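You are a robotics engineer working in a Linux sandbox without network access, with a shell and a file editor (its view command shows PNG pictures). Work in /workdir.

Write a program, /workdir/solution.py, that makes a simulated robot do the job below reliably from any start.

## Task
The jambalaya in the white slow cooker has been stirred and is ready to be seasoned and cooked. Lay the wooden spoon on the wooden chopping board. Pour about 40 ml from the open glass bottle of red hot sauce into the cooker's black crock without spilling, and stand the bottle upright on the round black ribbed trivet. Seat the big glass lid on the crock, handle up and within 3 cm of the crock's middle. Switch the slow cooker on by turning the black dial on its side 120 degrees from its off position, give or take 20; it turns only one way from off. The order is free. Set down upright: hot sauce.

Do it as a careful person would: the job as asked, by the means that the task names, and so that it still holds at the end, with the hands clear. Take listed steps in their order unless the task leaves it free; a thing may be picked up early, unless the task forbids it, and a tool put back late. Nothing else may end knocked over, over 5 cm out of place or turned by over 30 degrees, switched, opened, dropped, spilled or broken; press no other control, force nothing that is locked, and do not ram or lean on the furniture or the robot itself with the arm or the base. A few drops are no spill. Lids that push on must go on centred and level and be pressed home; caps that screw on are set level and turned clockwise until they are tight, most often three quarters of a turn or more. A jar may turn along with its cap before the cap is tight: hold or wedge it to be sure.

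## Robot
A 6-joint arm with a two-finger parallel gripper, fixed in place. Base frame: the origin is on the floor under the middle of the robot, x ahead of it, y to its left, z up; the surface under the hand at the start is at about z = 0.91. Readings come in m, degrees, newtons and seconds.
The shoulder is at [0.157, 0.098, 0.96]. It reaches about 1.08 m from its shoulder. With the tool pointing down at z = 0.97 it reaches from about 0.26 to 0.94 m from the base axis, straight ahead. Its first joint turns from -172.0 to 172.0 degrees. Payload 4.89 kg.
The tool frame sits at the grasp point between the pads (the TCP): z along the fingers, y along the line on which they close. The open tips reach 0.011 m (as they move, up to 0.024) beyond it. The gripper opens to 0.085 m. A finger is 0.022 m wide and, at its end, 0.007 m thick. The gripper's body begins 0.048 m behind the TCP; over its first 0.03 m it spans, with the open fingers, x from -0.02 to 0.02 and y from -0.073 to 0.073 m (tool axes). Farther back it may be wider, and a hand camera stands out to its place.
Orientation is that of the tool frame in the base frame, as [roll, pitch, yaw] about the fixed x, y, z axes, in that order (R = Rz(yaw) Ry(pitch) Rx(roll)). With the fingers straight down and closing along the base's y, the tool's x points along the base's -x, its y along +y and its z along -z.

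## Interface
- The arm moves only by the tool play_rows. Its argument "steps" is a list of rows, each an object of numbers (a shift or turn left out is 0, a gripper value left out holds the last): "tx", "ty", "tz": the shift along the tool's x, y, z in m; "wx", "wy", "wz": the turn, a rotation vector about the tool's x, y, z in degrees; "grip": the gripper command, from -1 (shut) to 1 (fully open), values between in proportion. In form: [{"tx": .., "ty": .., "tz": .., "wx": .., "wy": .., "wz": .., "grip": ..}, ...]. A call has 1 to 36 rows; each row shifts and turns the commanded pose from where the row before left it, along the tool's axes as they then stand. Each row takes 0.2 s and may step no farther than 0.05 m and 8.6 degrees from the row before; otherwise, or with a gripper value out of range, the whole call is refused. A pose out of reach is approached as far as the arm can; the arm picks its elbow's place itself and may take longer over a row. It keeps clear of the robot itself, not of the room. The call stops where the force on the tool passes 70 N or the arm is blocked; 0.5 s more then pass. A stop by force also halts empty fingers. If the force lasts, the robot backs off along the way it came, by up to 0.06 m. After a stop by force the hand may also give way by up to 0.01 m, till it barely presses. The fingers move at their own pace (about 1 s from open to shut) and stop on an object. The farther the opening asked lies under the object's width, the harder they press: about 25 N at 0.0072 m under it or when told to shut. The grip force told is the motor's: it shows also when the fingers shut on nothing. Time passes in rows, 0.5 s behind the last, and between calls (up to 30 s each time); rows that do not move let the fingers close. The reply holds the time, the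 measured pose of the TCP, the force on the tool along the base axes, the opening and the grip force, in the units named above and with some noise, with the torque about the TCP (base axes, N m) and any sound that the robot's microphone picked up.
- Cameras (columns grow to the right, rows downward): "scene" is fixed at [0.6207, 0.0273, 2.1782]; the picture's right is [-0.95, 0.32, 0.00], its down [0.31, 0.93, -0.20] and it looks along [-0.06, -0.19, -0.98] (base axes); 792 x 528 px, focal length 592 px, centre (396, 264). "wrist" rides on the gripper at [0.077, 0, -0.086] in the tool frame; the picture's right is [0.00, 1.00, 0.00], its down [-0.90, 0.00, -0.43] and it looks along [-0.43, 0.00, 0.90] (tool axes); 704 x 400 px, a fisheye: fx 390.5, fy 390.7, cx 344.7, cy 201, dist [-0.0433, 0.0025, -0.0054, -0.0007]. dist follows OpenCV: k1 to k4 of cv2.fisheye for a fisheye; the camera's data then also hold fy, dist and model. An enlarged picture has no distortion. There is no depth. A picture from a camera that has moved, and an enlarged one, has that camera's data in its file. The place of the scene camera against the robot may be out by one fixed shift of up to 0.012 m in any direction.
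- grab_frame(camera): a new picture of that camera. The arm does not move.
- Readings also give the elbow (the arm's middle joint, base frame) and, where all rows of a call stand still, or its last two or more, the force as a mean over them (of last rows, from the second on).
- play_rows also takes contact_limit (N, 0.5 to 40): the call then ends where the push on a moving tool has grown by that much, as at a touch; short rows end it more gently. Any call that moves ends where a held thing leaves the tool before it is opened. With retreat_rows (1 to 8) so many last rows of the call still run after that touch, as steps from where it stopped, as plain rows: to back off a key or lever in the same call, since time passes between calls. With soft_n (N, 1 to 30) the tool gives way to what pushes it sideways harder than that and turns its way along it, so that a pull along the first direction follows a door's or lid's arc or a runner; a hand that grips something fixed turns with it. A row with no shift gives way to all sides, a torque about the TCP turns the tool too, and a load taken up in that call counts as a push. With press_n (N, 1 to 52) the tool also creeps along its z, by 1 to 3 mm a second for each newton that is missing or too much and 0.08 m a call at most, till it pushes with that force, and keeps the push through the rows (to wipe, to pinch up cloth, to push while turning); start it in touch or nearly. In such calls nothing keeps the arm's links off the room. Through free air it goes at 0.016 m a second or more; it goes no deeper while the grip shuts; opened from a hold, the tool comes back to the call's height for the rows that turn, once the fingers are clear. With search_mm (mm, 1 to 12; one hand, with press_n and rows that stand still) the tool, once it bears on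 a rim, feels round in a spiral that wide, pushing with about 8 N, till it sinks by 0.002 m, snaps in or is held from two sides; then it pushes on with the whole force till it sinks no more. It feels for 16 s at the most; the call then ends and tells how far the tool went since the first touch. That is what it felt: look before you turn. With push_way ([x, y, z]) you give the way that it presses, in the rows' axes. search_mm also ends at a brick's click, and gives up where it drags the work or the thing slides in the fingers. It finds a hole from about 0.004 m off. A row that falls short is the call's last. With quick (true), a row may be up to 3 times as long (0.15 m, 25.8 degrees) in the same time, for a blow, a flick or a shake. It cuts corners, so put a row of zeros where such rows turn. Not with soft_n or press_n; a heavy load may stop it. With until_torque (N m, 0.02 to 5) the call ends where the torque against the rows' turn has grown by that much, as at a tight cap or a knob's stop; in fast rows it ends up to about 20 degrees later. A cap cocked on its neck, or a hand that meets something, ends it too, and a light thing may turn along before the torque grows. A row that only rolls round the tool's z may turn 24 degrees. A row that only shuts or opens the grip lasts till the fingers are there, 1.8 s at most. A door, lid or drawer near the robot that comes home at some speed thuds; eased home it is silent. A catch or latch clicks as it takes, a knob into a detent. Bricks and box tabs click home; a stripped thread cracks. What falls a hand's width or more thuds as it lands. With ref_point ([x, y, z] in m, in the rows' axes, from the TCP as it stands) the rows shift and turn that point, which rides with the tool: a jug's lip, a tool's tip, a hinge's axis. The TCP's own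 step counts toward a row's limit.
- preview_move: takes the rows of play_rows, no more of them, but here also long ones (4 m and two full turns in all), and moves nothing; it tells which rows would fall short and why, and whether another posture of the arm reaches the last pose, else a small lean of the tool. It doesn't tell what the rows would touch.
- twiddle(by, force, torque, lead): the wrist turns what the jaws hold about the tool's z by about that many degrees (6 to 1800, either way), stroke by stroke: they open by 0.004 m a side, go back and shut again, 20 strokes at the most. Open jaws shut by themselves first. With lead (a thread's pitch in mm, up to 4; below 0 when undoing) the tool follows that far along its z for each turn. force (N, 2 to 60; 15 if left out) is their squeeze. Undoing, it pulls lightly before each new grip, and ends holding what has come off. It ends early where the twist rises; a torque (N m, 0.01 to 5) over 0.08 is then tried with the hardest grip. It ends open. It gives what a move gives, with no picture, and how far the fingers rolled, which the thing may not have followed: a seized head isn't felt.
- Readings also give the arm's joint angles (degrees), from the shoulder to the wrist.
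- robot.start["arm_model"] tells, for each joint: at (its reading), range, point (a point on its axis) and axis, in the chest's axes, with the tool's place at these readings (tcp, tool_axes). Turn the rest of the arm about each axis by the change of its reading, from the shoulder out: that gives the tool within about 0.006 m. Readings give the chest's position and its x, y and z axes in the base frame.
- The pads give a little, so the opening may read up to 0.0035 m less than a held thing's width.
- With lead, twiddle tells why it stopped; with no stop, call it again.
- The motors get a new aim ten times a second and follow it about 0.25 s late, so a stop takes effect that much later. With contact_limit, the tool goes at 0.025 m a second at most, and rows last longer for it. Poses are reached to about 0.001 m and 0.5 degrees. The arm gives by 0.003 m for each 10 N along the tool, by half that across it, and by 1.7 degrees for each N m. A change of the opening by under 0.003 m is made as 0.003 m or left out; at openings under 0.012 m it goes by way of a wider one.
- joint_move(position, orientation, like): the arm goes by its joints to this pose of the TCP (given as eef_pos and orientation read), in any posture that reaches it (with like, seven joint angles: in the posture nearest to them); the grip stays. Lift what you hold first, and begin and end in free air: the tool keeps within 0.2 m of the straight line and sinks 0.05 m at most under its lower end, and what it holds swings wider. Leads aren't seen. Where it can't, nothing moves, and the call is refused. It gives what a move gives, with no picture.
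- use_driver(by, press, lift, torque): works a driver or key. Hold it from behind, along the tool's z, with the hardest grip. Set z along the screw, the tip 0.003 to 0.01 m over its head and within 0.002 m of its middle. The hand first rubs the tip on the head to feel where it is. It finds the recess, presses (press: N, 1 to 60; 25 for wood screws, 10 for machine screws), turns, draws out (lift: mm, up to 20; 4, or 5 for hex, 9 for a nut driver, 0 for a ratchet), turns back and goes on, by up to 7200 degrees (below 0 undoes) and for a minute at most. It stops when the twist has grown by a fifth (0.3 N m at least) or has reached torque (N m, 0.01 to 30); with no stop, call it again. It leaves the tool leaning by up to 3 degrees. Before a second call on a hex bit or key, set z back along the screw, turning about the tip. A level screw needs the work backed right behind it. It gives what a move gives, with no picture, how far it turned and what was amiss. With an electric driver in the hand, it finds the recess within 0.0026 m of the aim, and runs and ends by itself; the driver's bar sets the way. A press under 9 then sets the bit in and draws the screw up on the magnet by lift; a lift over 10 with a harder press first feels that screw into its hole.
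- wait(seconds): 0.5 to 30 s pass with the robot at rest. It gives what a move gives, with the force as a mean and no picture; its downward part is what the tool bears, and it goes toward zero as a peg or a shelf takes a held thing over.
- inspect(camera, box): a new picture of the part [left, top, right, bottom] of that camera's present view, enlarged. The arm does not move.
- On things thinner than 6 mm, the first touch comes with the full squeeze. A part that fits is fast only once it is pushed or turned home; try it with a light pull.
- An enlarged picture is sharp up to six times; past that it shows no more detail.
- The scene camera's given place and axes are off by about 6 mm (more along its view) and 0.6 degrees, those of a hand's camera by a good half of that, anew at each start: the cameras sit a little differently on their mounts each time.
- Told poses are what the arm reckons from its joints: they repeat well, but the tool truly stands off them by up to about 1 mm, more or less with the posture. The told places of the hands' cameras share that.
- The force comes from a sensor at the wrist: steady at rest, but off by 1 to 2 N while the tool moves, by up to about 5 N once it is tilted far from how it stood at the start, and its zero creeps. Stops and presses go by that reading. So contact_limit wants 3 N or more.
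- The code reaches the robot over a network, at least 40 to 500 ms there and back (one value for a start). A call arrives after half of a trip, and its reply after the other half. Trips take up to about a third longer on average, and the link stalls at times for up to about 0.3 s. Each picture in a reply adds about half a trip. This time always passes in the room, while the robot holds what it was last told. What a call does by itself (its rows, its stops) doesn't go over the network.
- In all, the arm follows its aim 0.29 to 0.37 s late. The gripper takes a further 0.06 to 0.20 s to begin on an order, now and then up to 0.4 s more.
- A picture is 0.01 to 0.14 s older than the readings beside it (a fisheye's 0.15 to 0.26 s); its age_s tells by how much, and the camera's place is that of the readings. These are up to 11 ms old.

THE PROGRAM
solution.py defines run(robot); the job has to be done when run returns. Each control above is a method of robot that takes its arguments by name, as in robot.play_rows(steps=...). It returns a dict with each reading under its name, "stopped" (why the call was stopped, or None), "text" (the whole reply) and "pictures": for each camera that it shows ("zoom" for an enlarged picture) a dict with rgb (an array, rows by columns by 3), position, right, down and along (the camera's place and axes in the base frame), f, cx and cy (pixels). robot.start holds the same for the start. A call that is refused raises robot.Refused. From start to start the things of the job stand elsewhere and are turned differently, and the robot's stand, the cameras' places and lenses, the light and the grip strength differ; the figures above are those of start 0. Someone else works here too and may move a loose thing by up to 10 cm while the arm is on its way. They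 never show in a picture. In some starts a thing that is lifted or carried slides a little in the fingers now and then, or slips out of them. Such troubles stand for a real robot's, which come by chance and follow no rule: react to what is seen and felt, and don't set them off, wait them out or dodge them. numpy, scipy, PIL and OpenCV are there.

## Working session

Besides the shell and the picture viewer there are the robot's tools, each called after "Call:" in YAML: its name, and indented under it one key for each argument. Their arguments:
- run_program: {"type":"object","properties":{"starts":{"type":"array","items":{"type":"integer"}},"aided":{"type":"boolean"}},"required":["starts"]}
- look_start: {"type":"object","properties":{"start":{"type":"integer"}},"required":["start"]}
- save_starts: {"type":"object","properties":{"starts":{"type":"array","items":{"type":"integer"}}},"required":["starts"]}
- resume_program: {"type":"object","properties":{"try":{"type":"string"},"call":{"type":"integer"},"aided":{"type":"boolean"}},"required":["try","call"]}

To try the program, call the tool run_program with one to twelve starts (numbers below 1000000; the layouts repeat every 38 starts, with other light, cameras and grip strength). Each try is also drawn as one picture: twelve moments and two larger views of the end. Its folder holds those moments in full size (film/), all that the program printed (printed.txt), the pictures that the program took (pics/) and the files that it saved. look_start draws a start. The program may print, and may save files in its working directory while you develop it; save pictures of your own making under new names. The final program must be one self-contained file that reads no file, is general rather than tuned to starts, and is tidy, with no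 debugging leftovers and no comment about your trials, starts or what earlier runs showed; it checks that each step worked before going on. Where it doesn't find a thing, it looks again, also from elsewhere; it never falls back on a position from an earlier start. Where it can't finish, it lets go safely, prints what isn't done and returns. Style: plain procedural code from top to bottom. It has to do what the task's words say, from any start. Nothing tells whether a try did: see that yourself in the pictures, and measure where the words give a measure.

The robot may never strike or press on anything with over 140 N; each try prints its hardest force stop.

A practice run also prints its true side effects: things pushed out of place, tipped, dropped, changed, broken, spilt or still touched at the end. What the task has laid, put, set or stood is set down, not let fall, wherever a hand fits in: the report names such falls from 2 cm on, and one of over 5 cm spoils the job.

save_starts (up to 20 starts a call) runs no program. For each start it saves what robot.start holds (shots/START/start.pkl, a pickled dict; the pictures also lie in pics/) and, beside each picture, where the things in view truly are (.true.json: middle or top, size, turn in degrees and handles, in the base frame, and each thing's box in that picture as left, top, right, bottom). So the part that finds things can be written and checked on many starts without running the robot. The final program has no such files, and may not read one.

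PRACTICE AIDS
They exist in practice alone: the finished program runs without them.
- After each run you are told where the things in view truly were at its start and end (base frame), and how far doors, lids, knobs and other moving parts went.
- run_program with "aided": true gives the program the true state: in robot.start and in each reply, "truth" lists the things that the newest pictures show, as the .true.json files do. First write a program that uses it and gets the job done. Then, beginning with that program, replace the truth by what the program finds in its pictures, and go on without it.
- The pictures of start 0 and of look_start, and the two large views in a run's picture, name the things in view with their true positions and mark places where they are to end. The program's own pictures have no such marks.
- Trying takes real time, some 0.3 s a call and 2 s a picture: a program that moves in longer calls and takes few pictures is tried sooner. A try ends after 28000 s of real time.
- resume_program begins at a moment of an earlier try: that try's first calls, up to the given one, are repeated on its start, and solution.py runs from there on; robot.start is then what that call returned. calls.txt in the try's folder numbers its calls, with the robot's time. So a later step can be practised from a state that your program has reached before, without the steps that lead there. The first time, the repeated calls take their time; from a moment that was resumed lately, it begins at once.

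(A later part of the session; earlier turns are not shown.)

View /workdir/runs/020_start20/film.png

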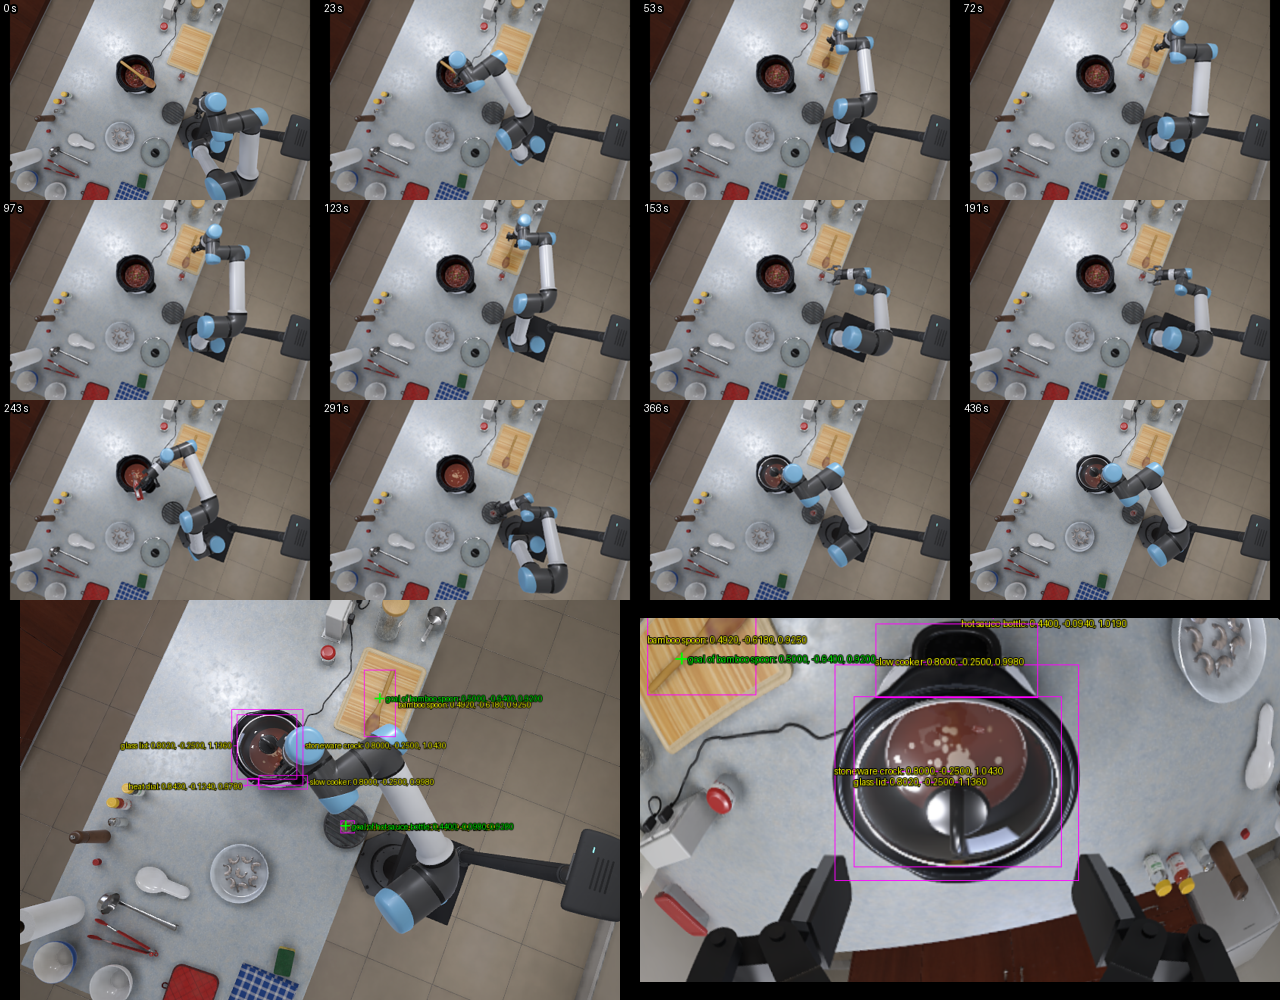

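```bash
cd /workdir && wc -l src/*.py && cat src/a_base.py src/b_cam.py
```

```text
  339 src/a_base.py
   67 src/b_cam.py
  191 src/c_shapes.py
  105 src/d_look.py
  126 src/e_hand.py
   97 src/f_pour.py
   98 src/g_dial.py
   88 src/h_steps.py
 1111 total
"""Season and start the slow cooker: spoon onto the board, 40 ml of hot sauce into the crock,
bottle onto the trivet, lid onto the crock, dial to 120 degrees.

Lengths are in metres, angles in degrees, volumes in ml. A pose is a pair (position, rotation).
"""
from itertools import product
from types import SimpleNamespace

import cv2
import numpy as np
from scipy import ndimage
from scipy.spatial.transform import Rotation

DOSE, DIAL_TURN = 40, 120

UP = np.array([0.0, 0.0, 1.0])
COUNTER = 0.91

# The arm and its hand.
SHOULDER = np.array([0.06, 0.0, 0.96])
UPPER_ARM, FOREARM, WRIST_SIDE, WRIST_LINK, HAND = 0.425, 0.392, 0.134, 0.1, 0.242
JOINT_RANGE = np.array([[-170, 170], [-95, 112], [2, 164], [-66, 273], [0, 170], [-175, 175]])
MAST_FOOT, MAST_HEAD = np.array([-0.09, -0.185, 0.8]), np.array([0.0, -0.185, 1.56])
FULL_OPENING = 0.085
CAMERA_PLACE, CAMERA_PITCH = np.array([0.077, 0.0, -0.086]), 25.5
HAND_BALLS = np.array([[0.08, 0, -0.09, 0.022], [-0.045, 0, -0.095, 0.022], [0, 0, -0.07, 0.03],
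                       [0, 0.05, -0.06, 0.024], [0, -0.05, -0.06, 0.024]])
FINGER_BALLS = np.array([[0, 0.04, 0, 0.02], [0, -0.04, 0, 0.02]])

# The things, with heights above the counter.
CROCK_RADIUS, CROCK_TOP, LID_SEAT = 0.135, 0.2, 0.187
COOKER_RADIUS, DIAL_HEIGHT, DIAL_RADIUS = 0.127, 0.068, 0.0225
BOARD_LENGTH, BOARD_WIDTH, BOARD_TOP = 0.37, 0.27, 0.01
TRIVET_RADIUS, TRIVET_TOP = 0.09, 0.018
LID_RADIUS = 0.115
BOTTLE_RADIUS, BOTTLE_HEIGHT = 0.0225, 0.183
BOTTLE_BORE = np.array([[0.004, 0.0205], [0.097, 0.0205], [0.133, 0.008], [BOTTLE_HEIGHT, 0.008]])  # height, radius
BOTTLE_SWINGS = (60, 50, 70, 40, 80, 90, 100, 30, 110, 120)  # Where the hand comes from, against the arm's bearing.
GRIP_WIDTHS = {"spoon": (0.004, 0.034), "bottle": (0.042, 0.048), "lid": (0.009, 0.02)}


class Failed(Exception):
    """A step could not be done."""


class NoRoom(Failed):
    """The arm cannot get to a pose."""


# ---------------------------------------------------------------- geometry

def unit(v):
    return np.asarray(v, float) / np.linalg.norm(v)


def heading(angle):
    a = np.radians(angle)
    return np.stack([np.cos(a), np.sin(a), np.zeros_like(a)], -1)


def angle_of(v):
    return np.degrees(np.arctan2(v[1], v[0]))


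def bearing(point):
    """The direction from the arm's first axis to a point."""
    return angle_of(point - SHOULDER)


def wrap(angle, period=360):
    return (angle + period / 2) % period - period / 2


def turn(axis, angle):
    return Rotation.from_rotvec(np.multiply.outer(angle, unit(axis)), degrees=True).as_matrix()


def turn_between(a, b):
    """The rotation vector, in base axes, that takes rotation a to rotation b."""
    return Rotation.from_matrix(b @ a.T).as_rotvec(degrees=True)


def axes(z, x):
    z = unit(z)
    x = unit(x - (x @ z) * z)
    return np.column_stack([x, np.cross(z, x), z])


def pointing(direction, dip):
    """The tool pointing along a compass direction and down by dip, its camera below or behind."""
    return turn(UP, direction) @ turn([0, 1, 0], 90 + dip)


def shifted(pose, shift):
    return pose[0] + shift, pose[1]


def compose(pose, inner):
    return pose[0] + pose[1] @ inner[0], pose[1] @ inner[1]


def inverse(pose):
    return -pose[1].T @ pose[0], pose[1].T


def standing(place, yaw=0.0):
    """The pose of an upright thing."""
    return np.asarray(place, float), turn(UP, yaw)


def apart(a, b):
    return np.hypot(*(a[:2] - b[:2]))


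def on_crock(place):
    return place[2] > COUNTER + CROCK_TOP / 2


# ---------------------------------------------------------------- the arm's model

def arm_links(q):
    """The tool's pose at joint angles q, and the points and axes along the arm."""
    a = np.radians(q)
    out, side = heading(q[0]), heading(q[0] + 90)
    wrist_lean = a[1] + a[2] - a[3] + np.pi / 2
    upper, fore, link, across = (np.sin(x) * out + np.cos(x) * UP for x in
                                 (a[1], a[1] + a[2], wrist_lean, wrist_lean + np.pi / 2))
    elbow = SHOULDER + UPPER_ARM * upper
    wrist1 = elbow + FOREARM * fore
    wrist2 = wrist1 + WRIST_SIDE * side
    wrist3 = wrist2 + WRIST_LINK * link
    z = across * np.sin(a[4]) + side * np.cos(a[4])
    x = -link * np.cos(a[5]) - np.cross(z, link) * np.sin(a[5])
    return (wrist3 + HAND * z, axes(z, x)), (elbow, wrist1, wrist2, wrist3, side, link)


def joints_for(pose):
    """The joint angles, elbow up, that give this pose; None if it is out of reach."""
    x, z = pose[1][:, 0], pose[1][:, 2]
    wrist = pose[0] - HAND * z - SHOULDER
    radius = np.hypot(wrist[0], wrist[1])
    if radius <= WRIST_SIDE:
        return None
    q1 = angle_of(wrist) - np.degrees(np.arcsin(WRIST_SIDE / radius))
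    out, side = heading(q1), heading(q1 + 90)
    link = unit(np.cross(z, side))
    far, high = (wrist - WRIST_LINK * link) @ out, (wrist - WRIST_LINK * link)[2]
    bend = (far ** 2 + high ** 2 - UPPER_ARM ** 2 - FOREARM ** 2) / (2 * UPPER_ARM * FOREARM)
    if abs(bend) > 1:
        return None
    q3 = np.arccos(bend)
    q2 = np.arctan2(far, high) - np.arctan2(FOREARM * np.sin(q3), UPPER_ARM + FOREARM * bend)
    q4 = q2 + q3 + np.pi / 2 - np.arctan2(link @ out, link[2])
    q6 = np.arctan2(np.cross(-link, x) @ z, -link @ x)
    q = np.array([q1, *np.degrees([q2, q3, q4, np.arccos(z @ side), q6])])
    q[3] = wrap(q[3] - 104) + 104
    return q


def balls_along(a, b, radius, count=6):
    return np.column_stack([np.linspace(a, b, count), np.full(count, radius)])


def gap_to_rod(balls, a, b, radius):
    along = np.clip((balls[:, :3] - a) @ (b - a) / ((b - a) @ (b - a)), 0, 1)
    return (np.linalg.norm(balls[:, :3] - a - along[:, None] * (b - a), axis=1) - balls[:, 3]).min() - radius


def gap_to_post(balls, place, radius, top):
    beside = np.hypot(*(balls[:, :2] - place[:2]).T) - radius
    above = balls[:, 2] - place[2] - top
    outside = np.hypot(np.maximum(beside, 0), np.maximum(above, 0))
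    return (outside + np.minimum(np.maximum(beside, above), 0) - balls[:, 3]).min()


def obstacles(job, without=()):
    """The known things as upright posts: (place, radius, height)."""
    posts = {"crock": [(0, CROCK_RADIUS, CROCK_TOP), (0.13, 0.045, CROCK_TOP), (-0.13, 0.045, CROCK_TOP)],
             "bottle": [(0, BOTTLE_RADIUS, 0.12), (0, 0.014, BOTTLE_HEIGHT)],
             "lid": [(0, LID_RADIUS, 0.02), (0, 0.035, 0.08)],
             "trivet": [(0, TRIVET_RADIUS, TRIVET_TOP)], "board": [(0, 0.18, BOARD_TOP)]}
    return [(place + along * rotation[:, 0], radius, top) for name, (place, rotation) in job.things.items()
            if name != job.holding and name not in without for along, radius, top in posts.get(name, [])]


def clearance(job, q, without=(), tips=True):
    """The least room left at joint angles q: to the things, the counter and the arm itself.
    Nearness to the end of a joint's range counts too, 3 degrees as 0.01 m.
    With tips False, the fingers and their load are meant to be close to things."""
    if q is None:
        return -1.0
    (tcp, rotation), (elbow, wrist1, wrist2, wrist3, side, link) = arm_links(q)
    z = rotation[:, 2]
    wrist = np.vstack([balls_along(wrist1 - 0.025 * side, wrist2, 0.043),
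                       balls_along(wrist2 - 0.025 * link, wrist3, 0.043),
                       balls_along(wrist3 - 0.025 * z, tcp - 0.11 * z, 0.041)])
    hand = np.vstack([HAND_BALLS, FINGER_BALLS, job.load])
    hand = np.column_stack([tcp + hand[:, :3] @ rotation.T, hand[:, 3]])
    outer = np.vstack([wrist, hand])
    exposed = np.vstack([balls_along(elbow, wrist1, 0.043, 12), wrist, hand if tips else hand[:len(HAND_BALLS)]])
    gaps = [gap_to_rod(outer, SHOULDER + 0.138 * side, elbow + 0.138 * side, 0.06),
            gap_to_rod(outer, SHOULDER - 0.2 * UP, SHOULDER + 0.02 * UP, 0.07),
            gap_to_rod(hand, elbow, wrist1, 0.043), (exposed[:, 2] - exposed[:, 3]).min() - COUNTER,
            gap_to_rod(exposed, MAST_FOOT, MAST_FOOT + 0.8 * UP, 0.035),
            gap_to_rod(exposed, MAST_HEAD - 0.08 * heading(90), MAST_HEAD + 0.08 * heading(90), 0.09),
            min((q - JOINT_RANGE[:, 0]).min(), (JOINT_RANGE[:, 1] - q).min(), q[2] - 12, q[4] - 12) / 300]
    return min(gaps + [gap_to_post(exposed, *post) for post in obstacles(job, without)])


def roomiest(job, options, enough=0.03, least=0.005, **how):
    """Of some options, each a list of poses, the first with enough room, or else the roomiest."""
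    best, most = None, least
    for poses in options:
        room = min(clearance(job, joints_for(pose), **how) for pose in poses)
        if room >= enough:
            return poses
        if room > most:
            best, most = poses, room
    if best is None:
        raise NoRoom("the arm has no room there")
    return best


# ---------------------------------------------------------------- moving

def tool_pose(job):
    return np.array(job.now["eef_pos"]), Rotation.from_euler("xyz", job.now["orientation"], degrees=True).as_matrix()


def straight(a, b, step=0.025, swing=5.0):
    spin = turn_between(a[1], b[1])
    count = int(np.ceil(max(np.linalg.norm(b[0] - a[0]) / step, np.linalg.norm(spin) / swing, 1)))
    return [(a[0] + (b[0] - a[0]) * s, Rotation.from_rotvec(spin * s, degrees=True).as_matrix() @ a[1])
            for s in np.arange(1, count + 1) / count]


def rows_through(poses):
    """The rows, each in the tool's own axes, that lead from the first pose through the others."""
    fine = poses[:1]
    for pose in poses[1:]:
        fine += straight(fine[-1], pose, 0.049, 8.4)
    steps = ([*a[1].T @ (b[0] - a[0]), *a[1].T @ turn_between(a[1], b[1])] for a, b in zip(fine, fine[1:]))
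    return [dict(zip(("tx", "ty", "tz", "wx", "wy", "wz"), map(float, step))) for step in steps]


def well_held(job):
    least, most = GRIP_WIDTHS[job.holding]
    return least < job.now["opening"] < most


def follow(job, poses, **options):
    """Take the tool through poses. Returns why it did not get to the last, or None."""
    rows, held = rows_through([tool_pose(job)] + poses), job.holding and well_held(job)
    for first in range(0, len(rows), 36):
        job.now = job.robot.play_rows(steps=rows[first:first + 36], **options)
        if held and not well_held(job):
            raise Failed(f"the {job.holding} slipped")
        if job.now["stopped"]:
            return job.now["stopped"]
    return "out of reach" if np.linalg.norm(tool_pose(job)[0] - poses[-1][0]) > 0.015 else None


def move(job, pose, step=0.025, swing=5.0, **options):
    return follow(job, straight(tool_pose(job), pose, step, swing), **options)


def pause(job, seconds=0.5):
    job.now = job.robot.wait(seconds=seconds)


def set_opening(job, width):
    grip = float(np.clip(2 * width / FULL_OPENING - 1, -1, 1))
    job.now = job.robot.play_rows(steps=[{"grip": grip}, {}])


def joint_route(stations, step):
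    """Joint angles from station to station, in steps no longer than about step at the tool."""
    route = []
    for a, b in zip(stations, stations[1:]):
        poses = [arm_links(q)[0] for q in np.linspace(a, b, 9)]
        length = 8 * max(max(np.linalg.norm(d[0] - c[0]), np.linalg.norm(turn_between(c[1], d[1])) / 200)
                         for c, d in zip(poses, poses[1:]))
        count = int(np.ceil(max(length, np.abs(b - a).max() / 240, step) / step))
        route += list(np.linspace(a, b, count + 1)[1:])
    return route


def level_route(stations, step):
    """Poses from station to station, swung round the arm's first axis so that a load stays level."""
    route = []
    for a, b in zip(stations, stations[1:]):
        radii = np.array([apart(a[0], SHOULDER), apart(b[0], SHOULDER)])
        sweep = bearing(b[0]) - bearing(a[0])
        own = turn_between(a[1], turn(UP, -sweep) @ b[1])
        length = np.linalg.norm([np.radians(sweep) * radii.max(), radii[1] - radii[0], b[0][2] - a[0][2]])
        count = int(np.ceil(max(length, (np.linalg.norm(own) + abs(sweep)) / 200, step) / step))
        for s in np.arange(1, count + 1) / count:
            place = SHOULDER + heading(bearing(a[0]) + s * sweep) * (radii[0] + s * (radii[1] - radii[0]))
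            place[2] = a[0][2] + s * (b[0][2] - a[0][2])
            route.append((place, turn(UP, s * sweep) @ Rotation.from_rotvec(s * own, degrees=True).as_matrix() @ a[1]))
    return route


def raised(pose, height, inward):
    """The pose brought up to a height and drawn in toward the arm's first axis."""
    radius = apart(pose[0], SHOULDER)
    shift = heading(bearing(pose[0])) * (np.clip(radius, 0.55 - inward, 0.55 + inward) - radius)
    return shifted(pose, shift + UP * max(height - pose[0][2], 0))


def travel(job, goal):
    """Go to a pose through free air, clear of everything known, and high above the counter if it is far."""
    start = tool_pose(job)
    ends = min(clearance(job, joints_for(start)), clearance(job, joints_for(goal)))
    options = [[start, raised(start, height, inward), raised(goal, height, inward), goal]
               for height in COUNTER + np.array([0.27, 0.34, 0.42]) for inward in (0.4, 0.15, 0.05)]
    options.insert(0 if apart(start[0], goal[0]) < 0.15 else len(options), [start, goal])
    best, most = None, min(ends - 0.005, 0.005)
    for stations in options:
        if job.holding:
            poses = level_route(stations, 0.02)
            route = [joints_for(pose) for pose in poses]
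        elif all(joints_for(pose) is not None for pose in stations):
            route = joint_route([joints_for(pose) for pose in stations], 0.035)
            poses = [arm_links(q)[0] for q in route]
        else:
            continue
        if any(q is None for q in route) or np.abs(np.diff([joints_for(start)] + route, axis=0)).max() > 30:
            continue
        room = min(clearance(job, q) for q in route)
        if room > most:
            best, most = poses, room
        if room >= min(ends - 0.002, 0.04):
            break
    if best is None:
        raise NoRoom("there is no clear way for the arm")
    stop = follow(job, best)
    if stop:
        raise (Failed if job.now["stopped"] else NoRoom)(f"the arm did not get through ({stop})")


# ---------------------------------------------------------------- pictures

def project(picture, points):
    """The pixel places of points in the base frame; NaN for points behind the camera."""
    offset = np.asarray(points) - picture["position"]
    x, y, z = offset @ picture["right"], offset @ picture["down"], offset @ picture["along"]
    scale = 1 / np.where(z > 0.01, z, np.nan)
    if picture.get("model") == "fisheye":
        radius = np.hypot(x, y) + 1e-9
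        angle = np.arctan(radius * scale)
        scale = angle * np.polyval([*picture["dist"][::-1], 1], angle ** 2) / radius
    return np.stack([picture["cx"] + picture["f"] * x * scale - 0.5,
                     picture["cy"] + picture.get("fy", picture["f"]) * y * scale - 0.5], -1)


def robot_balls(job):
    """Balls that cover the robot as it stands, its fingers and what they hold."""
    (tcp, rotation), (elbow, wrist1, wrist2, wrist3, side, link) = arm_links(np.delete(job.now["joint angles"], 2))
    pad = job.now["opening"] / 2 + 0.007
    hand = [job.load, HAND_BALLS]
    for sign in (1, -1):
        hand += [balls_along([0, sign * pad, 0.022 - 0.27 * pad], [0, sign * (pad + 0.004), -0.03], 0.0145, 8),
                 balls_along([0, sign * (pad + 0.008), -0.03], [0, sign * 0.055, -0.06], 0.019)]
    hand = np.vstack(hand)
    return np.vstack([np.column_stack([tcp + hand[:, :3] @ rotation.T, hand[:, 3]]),
                      [[0, 0, 0.74, 0.22]], balls_along(SHOULDER - 0.15 * UP, SHOULDER, 0.085),
                      balls_along(SHOULDER, SHOULDER + 0.15 * side, 0.08),
                      balls_along(SHOULDER + 0.138 * side, elbow + 0.138 * side, 0.06, 12),
                      balls_along(elbow + 0.15 * side, elbow, 0.075), balls_along(elbow, wrist1, 0.05, 12),
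                      balls_along(wrist1 - 0.025 * side, wrist2, 0.052), balls_along(wrist2 - 0.025 * link, wrist3, 0.052),
                      balls_along(wrist3 - 0.025 * rotation[:, 2], tcp - 0.11 * rotation[:, 2], 0.05),
                      balls_along(MAST_FOOT, MAST_FOOT + 0.8 * UP, 0.04, 25),
                      balls_along(MAST_HEAD - 0.08 * heading(90), MAST_HEAD + 0.08 * heading(90), 0.09)])


def masked(picture, balls):
    """The picture with the given balls blanked out of its maps."""
    hidden = np.zeros(picture["rgb"].shape[:2], np.uint8)
    distances = np.linalg.norm(balls[:, :3] - picture["position"], axis=1)
    for (u, v), distance, radius in zip(project(picture, balls[:, :3]), distances, balls[:, 3]):
        if distance > 1.3 * radius and abs(u) + abs(v) < 5000:
            cv2.circle(hidden, (int(u), int(v)), int(picture["f"] * np.arcsin(radius / distance)), 1, -1)
    return {**picture, "maps": {name: np.where(hidden, np.float32("nan"), values) for name, values in picture["maps"].items()}}


def with_maps(picture):
    """The picture with maps of how dark, wooden and red each pixel is beside the pale counter, from -1 to 1.
    The maps "shade" and "dim" are for great and slight differences of brightness between two places."""
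    rgb = cv2.GaussianBlur(picture["rgb"].astype(np.float32), (0, 0), 0.7)
    paleness = 2 * rgb.min(axis=2) - rgb.max(axis=2)
    pale = np.median(rgb[paleness >= 0.65 * np.percentile(paleness.clip(0), 97)], axis=0)
    r, g, b = np.moveaxis(np.log((rgb + 4) / (pale + 4)), 2, 0)
    light = (r + g + b) / 3
    maps = {"dark": cv2.morphologyEx((np.log(0.52) - light) / 0.45, cv2.MORPH_CLOSE, np.ones((5, 5))),
            "wood": np.minimum(np.minimum(g - b - 0.22, 0.45 + g - b - 1.2 * (r - g)) / 0.13, (r - np.log(0.3)) / 0.3),
            "red": (r - g - np.maximum(g - b, 0) - 0.2) / 0.2}
    maps = {name: np.clip(values, -1, 1) for name, values in maps.items()}
    maps["red"][ndimage.binary_erosion(ndimage.binary_fill_holes(maps["red"] > 0))] = 1  # A label's print counts as red.
    return {**picture, "maps": {**maps, "shade": -light / 0.4, "dim": -(r + g) / 0.16, "tint": r - (g + b) / 2}}


def sample(picture, name, points):
    """A map's values at points in the base frame; NaN where they cannot be seen."""
    u, v = np.moveaxis(np.nan_to_num(project(picture, points), nan=-9), -1, 0)
    return ndimage.map_coordinates(picture["maps"][name], [v, u], order=1, cval=np.nan)
```

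```bash
cd /workdir && cat src/c_shapes.py src/d_look.py
```

```text
# ---------------------------------------------------------------- what the things look like
# A shape is a list of terms (weight, map, inner, outer), with probe points in the thing's own axes.
# The map should be high at the inner points and low at the outer ones; either may be None.

def across(points, normals, gaps):
    """Pairs of probes on the two sides of an outline, at several gaps from it."""
    reach = np.reshape(gaps, (-1, 1, 1)) * np.broadcast_to(normals, np.shape(points))
    return (points - reach).reshape(-1, 3), (points + reach).reshape(-1, 3)


def arc(radius, height, count, middle=0, span=360):
    return radius * heading(middle + span * ((np.arange(count) + 0.5) / count - 0.5)) + height * UP


def rim(radius, height, gaps, count=24, middle=0, span=360):
    return across(arc(radius, height, count, middle, span), arc(1, 0, count, middle, span), gaps)


def sides(stations, gaps):
    """Probes across the two sides of an outline that is given as rows of (x, half width, z)."""
    stations = np.asarray(stations, float)
    normals = np.repeat([[0, 1, 0], [0, -1, 0]], len(stations), axis=0)
    return across(np.vstack([stations, stations * [1, -1, 1]]), normals, gaps)


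def ends(x, ys, z, gaps):
    """Probes across the two ends of an outline."""
    points = np.array([[sign * x, y, z] for sign in (1, -1) for y in ys])
    return across(points, np.sign(points) * [1, 0, 0], gaps)


def crock_shape():
    handles = np.vstack([arc(r, h, 3, a, 20) for a in (0, 180) for r, h in ((0.143, 0.195), (0.165, 0.135))])
    return [(0.7, "dark", *rim(CROCK_RADIUS, 0.193, [0.0015, 0.004, 0.009, 0.018, 0.035])),
            (0.1, "dark", arc(0.118, 0.195, 12), None), (0.05, "red", arc(0.06, 0.17, 12), None),
            (0.1, "dark", handles, None), (0.05, "red", None, arc(0.16, 0.193, 12))]


def spoon_shape(against):
    """The bowl lies toward +x."""
    x = np.linspace(-0.14, 0.14, 15)
    half = np.interp(x, [-0.15, 0, 0.04, 0.07, 0.1, 0.12, 0.15], [0.0105, 0.0095, 0.0135, 0.025, 0.029, 0.0275, 0.013])
    spine = np.column_stack([x, 0 * x, 0 * x + 0.005])
    outline = spine + np.outer(half, [0, 1, 0])
    return [(0.45, against, *sides(outline, [0.002, 0.005, 0.009])),
            (0.25, against, np.vstack([spine, spine]), sides(outline, [0.016])[1]),
            (0.15, against, *ends(0.15, [-0.004, 0.004], 0.005, [0.003, 0.008, 0.016])), (0.15, "wood", spine, None)]


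def board_shape():
    gaps, x = [0.006, 0.016, 0.03], np.linspace(-0.15, 0.15, 8)
    face = np.array([[a, b, BOARD_TOP] for a in x[::2] + 0.02 for b in (-0.07, 0, 0.07)])
    return [(0.45, "wood", *sides([[a, BOARD_WIDTH / 2 - 0.004, BOARD_TOP] for a in x], gaps)), (0.1, "wood", face, None),
            (0.45, "wood", *ends(BOARD_LENGTH / 2 - 0.004, np.linspace(-0.1, 0.1, 6), BOARD_TOP, gaps))]


def trivet_shape():
    face = np.vstack([arc(0.03, TRIVET_TOP, 5), arc(0.06, TRIVET_TOP, 11)])
    return [(0.85, "dark", *rim(TRIVET_RADIUS, 0.014, [0.003, 0.008, 0.016])), (0.1, "dark", face, None),
            (0.05, "red", None, face)]


def bottle_shape():
    """The camera stands toward +x. The body is red from foot to label, and the clear neck wears a red ring."""
    gaps = [0.0015, 0.004, 0.008]
    wall = [[0, 0.022, h] for h in (0.005, 0.01, 0.014, 0.03, 0.045, 0.06, 0.075, 0.083)]
    body = np.vstack([arc(0.02, h, 3, 0, 120) for h in (0.008, 0.03, 0.055, 0.08)])
    return [(0.4, "red", *sides(wall, gaps)), (0.1, "red", body, None),
            (0.25, "red", *across(arc(0.02, 0.003, 7, 0, 120), arc(0.7, -0.7, 7, 0, 120), gaps)),
            (0.1, "red", arc(0.02, 0.07, 5, 0, 120), arc(0.008, 0.145, 5, 0, 120)),
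            (0.15, "red", arc(0.0125, 0.167, 7, 0, 160), None)]


def lid_shape():
    """The dark plate under the handle, and the faint rim."""
    rim_points = arc(LID_RADIUS - 0.002, 0.004, 36)
    return [(0.6, "dark", *rim(0.034, 0.031, [0.002, 0.005, 0.011, 0.02], 16)),
            (0.15, "dim", rim_points, arc(LID_RADIUS + 0.01, 0.0, 36)),
            (0.15, "dim", rim_points, arc(LID_RADIUS - 0.012, 0.009, 36)),
            (0.1, "dark", None, np.vstack([arc(0.065, 0.025, 12), arc(0.09, 0.015, 12)]))]


def seated_lid_shape():
    """On the black crock, the lid's steel rim is a bright ring."""
    ring = arc(0.112, 0.006, 36)
    return [(0.25, "shade", arc(0.112 + gap, 0.006, 36), ring) for gap in (-0.011, -0.006, 0.006, 0.011)]


def handle_shape():
    """The lid's handle is an arch that spans along x."""
    spokes = heading(np.linspace(15, 165, 25))[:, [0, 2, 1]]
    arch = 0.045 * UP + 0.026 * spokes
    return [(1.0, "dark", np.vstack([arch + 0.003 * way for way in (spokes, -spokes, heading(90), heading(-90))]), None)]


def dial_shape():
    """In the dial's axes: z points out of the cooker and x up. A dark display lies just below the dial."""
    return [(0.5, "dark", *rim(0.025, 0.003, [0.0007, 0.002, 0.005], 24, 0, 270)),
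            (0.35, "shade", *rim(0.025, 0.003, [0.005, 0.012], 24, 0, 250)), (0.15, "dark", arc(0.012, 0.015, 10), None)]


def wet_foot_shape():
    """The end of the sauce in a tipped bottle, between the directions x and y."""
    return [(1.0, "red", *across(arc(0.0205, 0.004, 15, 20, 120), -UP, [0.0007, 0.002, 0.004]))]


def fingers_shape():
    """The ends and inner edges of the open pads, in the tool's axes."""
    gaps, half = [0.0006, 0.0015, 0.003], FULL_OPENING / 2
    tips = [[x, sign * (half + y), 0.009] for sign in (1, -1)
            for x, y in ((0.011, 0.005), (0.011, 0.002), (0.007, 0), (0.002, 0), (-0.003, 0), (-0.008, 0))]
    edges = [[-0.011, sign * half, z] for sign in (1, -1) for z in np.linspace(-0.015, 0.006, 6)]
    return [(0.5, "dark", *across(tips, [0, 0, 1], gaps)), (0.5, "dark", *across(edges, [-1, 0, 0], gaps))]


def shape_of(name, place):
    if name == "spoon":
        return spoon_shape("wood" if on_crock(place) else "dim")
    if name == "lid":
        return seated_lid_shape() if on_crock(place) else lid_shape()
    return {"crock": crock_shape, "board": board_shape, "trivet": trivet_shape, "bottle": bottle_shape}[name]()


# ---------------------------------------------------------------- finding

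def likeness(picture, shape, places, rotations):
    """For each pose, how much the picture looks like the shape there (up to 1), and the share in view."""
    total, seen = 0, 0
    for weight, name, inner, outer in shape:
        value = np.mean([sign * sample(picture, name, places[:, None] + points @ np.swapaxes(rotations, -1, -2))
                         for sign, points in ((1, inner), (-1, outer)) if points is not None], axis=0)
        total = total + weight * np.nan_to_num(np.clip(value, -1, 1)).mean(axis=1)
        seen = seen + weight * np.isfinite(value).mean(axis=1)
    return total / np.sqrt(np.maximum(seen, 0.01)), seen


def refine(picture, shape, pose, shifts, turns=(), spread=1):
    """Shift and turn a pose till the shape fits best: first by up to spread of the given steps, then by ever less."""
    ways = np.array([[*shift, 0, 0, 0] for shift in shifts] + [[0, 0, 0, *spin] for spin in turns])
    size = 1.0
    for _ in range(25):
        steps = (np.indices([2 * spread + 1] * len(ways)).reshape(len(ways), -1).T + spread) % (2 * spread + 1) - spread
        moves = size * steps @ ways
        places, rotations = pose[0] + moves[:, :3], Rotation.from_rotvec(moves[:, 3:], degrees=True).as_matrix() @ pose[1]
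        scores, seen = likeness(picture, shape, places, rotations)
        best, spread = scores.argmax(), 1
        pose = places[best], rotations[best]
        size *= 0.5 if best == 0 else 0.9
        if size < 0.05:
            break
    return SimpleNamespace(pose=pose, place=pose[0], score=scores[best], seen=seen[best])


def refine_ring(picture, fit):
    """The lid may ride on the crock's rim, raised and tilted. Only a bright ring counts: the bare crock has faint ones."""
    view = axes(fit.place - picture["position"], UP).T * [[0.003], [0.003], [0.007]]
    fit = refine(picture, seated_lid_shape(), fit.pose, view, 3 * np.eye(3)[:2], spread=2)
    fit.score *= 1 - np.mean(sample(picture, "shade", fit.place + arc(0.112, 0.006, 36) @ fit.pose[1].T) > 1.2)
    return fit


def in_frame(picture, points, margin):
    size = np.array(picture["rgb"].shape[1::-1])
    return (np.abs(project(picture, points) / size - 0.5) < 0.5 + margin).all(axis=-1)


def search(picture, name, middle, reach, keep=3):
    """The best fits of an upright thing within reach of a place and at its height, best first."""
    step, yaws = {"crock": (0.025, range(0, 180, 30)), "spoon": (0.012, range(0, 360, 8)),
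                  "board": (0.035, range(0, 180, 20)), "trivet": (0.02, None), "bottle": (0.01, None),
                  "lid": (0.007, None)}[name]
    shape = shape_of(name, middle)
    places = np.mgrid[-reach:reach + step:step, -reach:reach + step:step, 0:1].reshape(3, -1).T
    places = middle + places[np.linalg.norm(places, axis=1) <= reach + step]
    places = places[(np.hypot(*(places - SHOULDER)[:, :2].T) > 0.2) & in_frame(picture, places, 0.1)]
    if not len(places):
        return []
    facing = angle_of((picture["position"] - places).T)
    turnings = [np.full(len(places), yaw) for yaw in yaws] if yaws else [facing]
    scores = np.array([likeness(picture, shape, places, turn(UP, turning))[0] for turning in turnings])
    fits = []
    for _ in range(keep):
        k, best = np.unravel_index(scores.argmax(), scores.shape)
        shifts = step / 2 * heading(facing[best] + np.array([0, 90]))
        turns = [UP * yaws.step / 2] if yaws else []
        fit = refine(picture, shape, standing(places[best], turnings[k][best]), shifts, turns)
        fits.append(refine_ring(picture, fit) if name == "lid" and on_crock(middle) else fit)
        scores[:, np.linalg.norm(places - places[best], axis=1) < 0.05] = -9
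    return sorted(fits, key=lambda fit: -fit.score)


def handle_direction(picture, place):
    """Which way the handle of the lid spans, from the part of it that shows beyond its dark plate."""
    plate = place + np.vstack([arc(radius, 0.03, 30) for radius in (0.01, 0.02, 0.03)])
    picture = masked(picture, np.column_stack([plate, np.full(len(plate), 0.007)]))
    yaws = np.arange(0, 180, 2)
    scores, seen = likeness(picture, handle_shape(), np.tile(place, (len(yaws), 1)), turn(UP, yaws))
    return yaws[ndimage.gaussian_filter1d(scores * np.sqrt(seen), 2, mode="wrap").argmax()]


# ---------------------------------------------------------------- looking

def look(job, camera="wrist", box=None):
    """A new picture with its maps. Whenever the hand camera sees the open fingers, they tell how it sits on its mount."""
    pause(job)
    reply = job.robot.inspect(camera=camera, box=box) if box else job.robot.grab_frame(camera=camera)
    picture = with_maps(reply["pictures"]["zoom" if box else camera])
    if camera == "wrist":
        tool = tool_pose(job)
        if job.now["opening"] > FULL_OPENING - 0.001:
            fit = refine(picture, fingers_shape(), tool, 0.002 * tool[1].T, spread=5)
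            if fit.score > job.mount_score:
                job.mount, job.mount_score = tool[1].T @ (tool[0] - fit.place), fit.score
        picture["position"] = picture["position"] + tool[1] @ job.mount
    return picture


def scene_guesses(job, name, picture):
    """The places within the arm's reach where the scene camera sees the like of a thing, likeliest first."""
    hidden = [robot_balls(job)]
    if "crock" in job.things and name != "crock":
        hidden.append(balls_along(job.things["crock"][0] + 0.12 * UP, job.things["crock"][0] + 0.17 * UP, 0.15, 2))
    reach = 0.95 if name in ("crock", "board") else 0.82
    fits = search(masked(picture, np.vstack(hidden)), name, SHOULDER * [1, 1, 0] + COUNTER * UP, reach, keep=5)
    return [fit.pose for fit in fits if fit.score > 0.2]


def guesses(job, name):
    """Where to look for a thing: where it was, where the scene camera sees its like, and then all round."""
    if name in job.things:
        yield job.things[name]
    if name in ("spoon", "lid") and "crock" in job.things:
        yield shifted(job.things["crock"], (CROCK_TOP if name == "spoon" else LID_SEAT) * UP)
    yield from scene_guesses(job, name, look(job, "scene"))
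    for radius in (0.65, 0.38):
        for angle in (0, -35, -70, 35, 70):
            yield standing(SHOULDER * [1, 1, 0] + COUNTER * UP + radius * heading(angle))


def viewpoint(job, name, place):
    """A pose, well above the counter, from which the hand camera sees a thing at a place; past the bottle, if that is held."""
    target = place + UP * {"crock": CROCK_TOP, "bottle": 0.06, "lid": 0.04}.get(name, 0)
    steepest = 42 if job.holding or name in ("bottle", "lid") else 62
    side = job.side + 30 * ("bottle" in (name, job.holding))
    asides = (0.6, -0.6) if job.holding else (0,)
    options = []
    for nearer, flatter, swing, aside in product((0, 0.05), (0, 10), range(-60, 121, 10), asides):
        direction, slope = bearing(target) + swing, steepest - flatter
        distance = (0.44 if name == "board" else 0.37) - nearer
        eye = target - distance * pointing(direction, slope) @ [0, aside, 1]
        rotation = pointing(direction, 60 if job.holding else slope + CAMERA_PITCH)
        tcp = eye - rotation @ CAMERA_PLACE
        cramped = max(0.4 - apart(tcp - HAND / 2 * rotation[:, 2], SHOULDER), 0)
        options.append((abs(swing - side) + 1200 * nearer + 6 * flatter + 1000 * cramped, (tcp, rotation)))
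    return roomiest(job, [[pose] for _, pose in sorted(options, key=lambda option: option[0])])[0]


def spot(job, name, picture, guess=None, least=0.42):
    """Find a thing in a picture near a guess, or near where it was, and note where it is.
    Returns how far off that was, or None if nothing there has the least likeness to it."""
    place, rotation = guess or job.things[name]
    fits = search(masked(picture, robot_balls(job)), name, place, 0.16)
    if not fits or fits[0].score < least:
        return None
    off = apart(fits[0].place, place)
    if name == "lid":
        job.things[name] = fits[0].place, rotation
    elif name != "crock" or not job.holding or off > 0.035:  # An empty hand gets the better view of the crock.
        job.things[name] = fits[0].pose
    return off


def still_there(job, name, within):
    """Look from here whether a thing is still in its place."""
    off = spot(job, name, look(job), least=0.3)
    return off is not None and off < within


def find(job, name):
    """Look till a thing is seen near the middle of the hand camera's picture. Returns that picture."""
    for guess in guesses(job, name):
        for _ in range(3):
            try:
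                travel(job, viewpoint(job, name, guess[0]))
            except NoRoom:
                break
            picture = look(job)
            off = spot(job, name, picture, guess)
            if off is None:
                break
            if off < 0.05:
                return picture
            guess = job.things[name]
    raise Failed(f"the {name} was not found")
```

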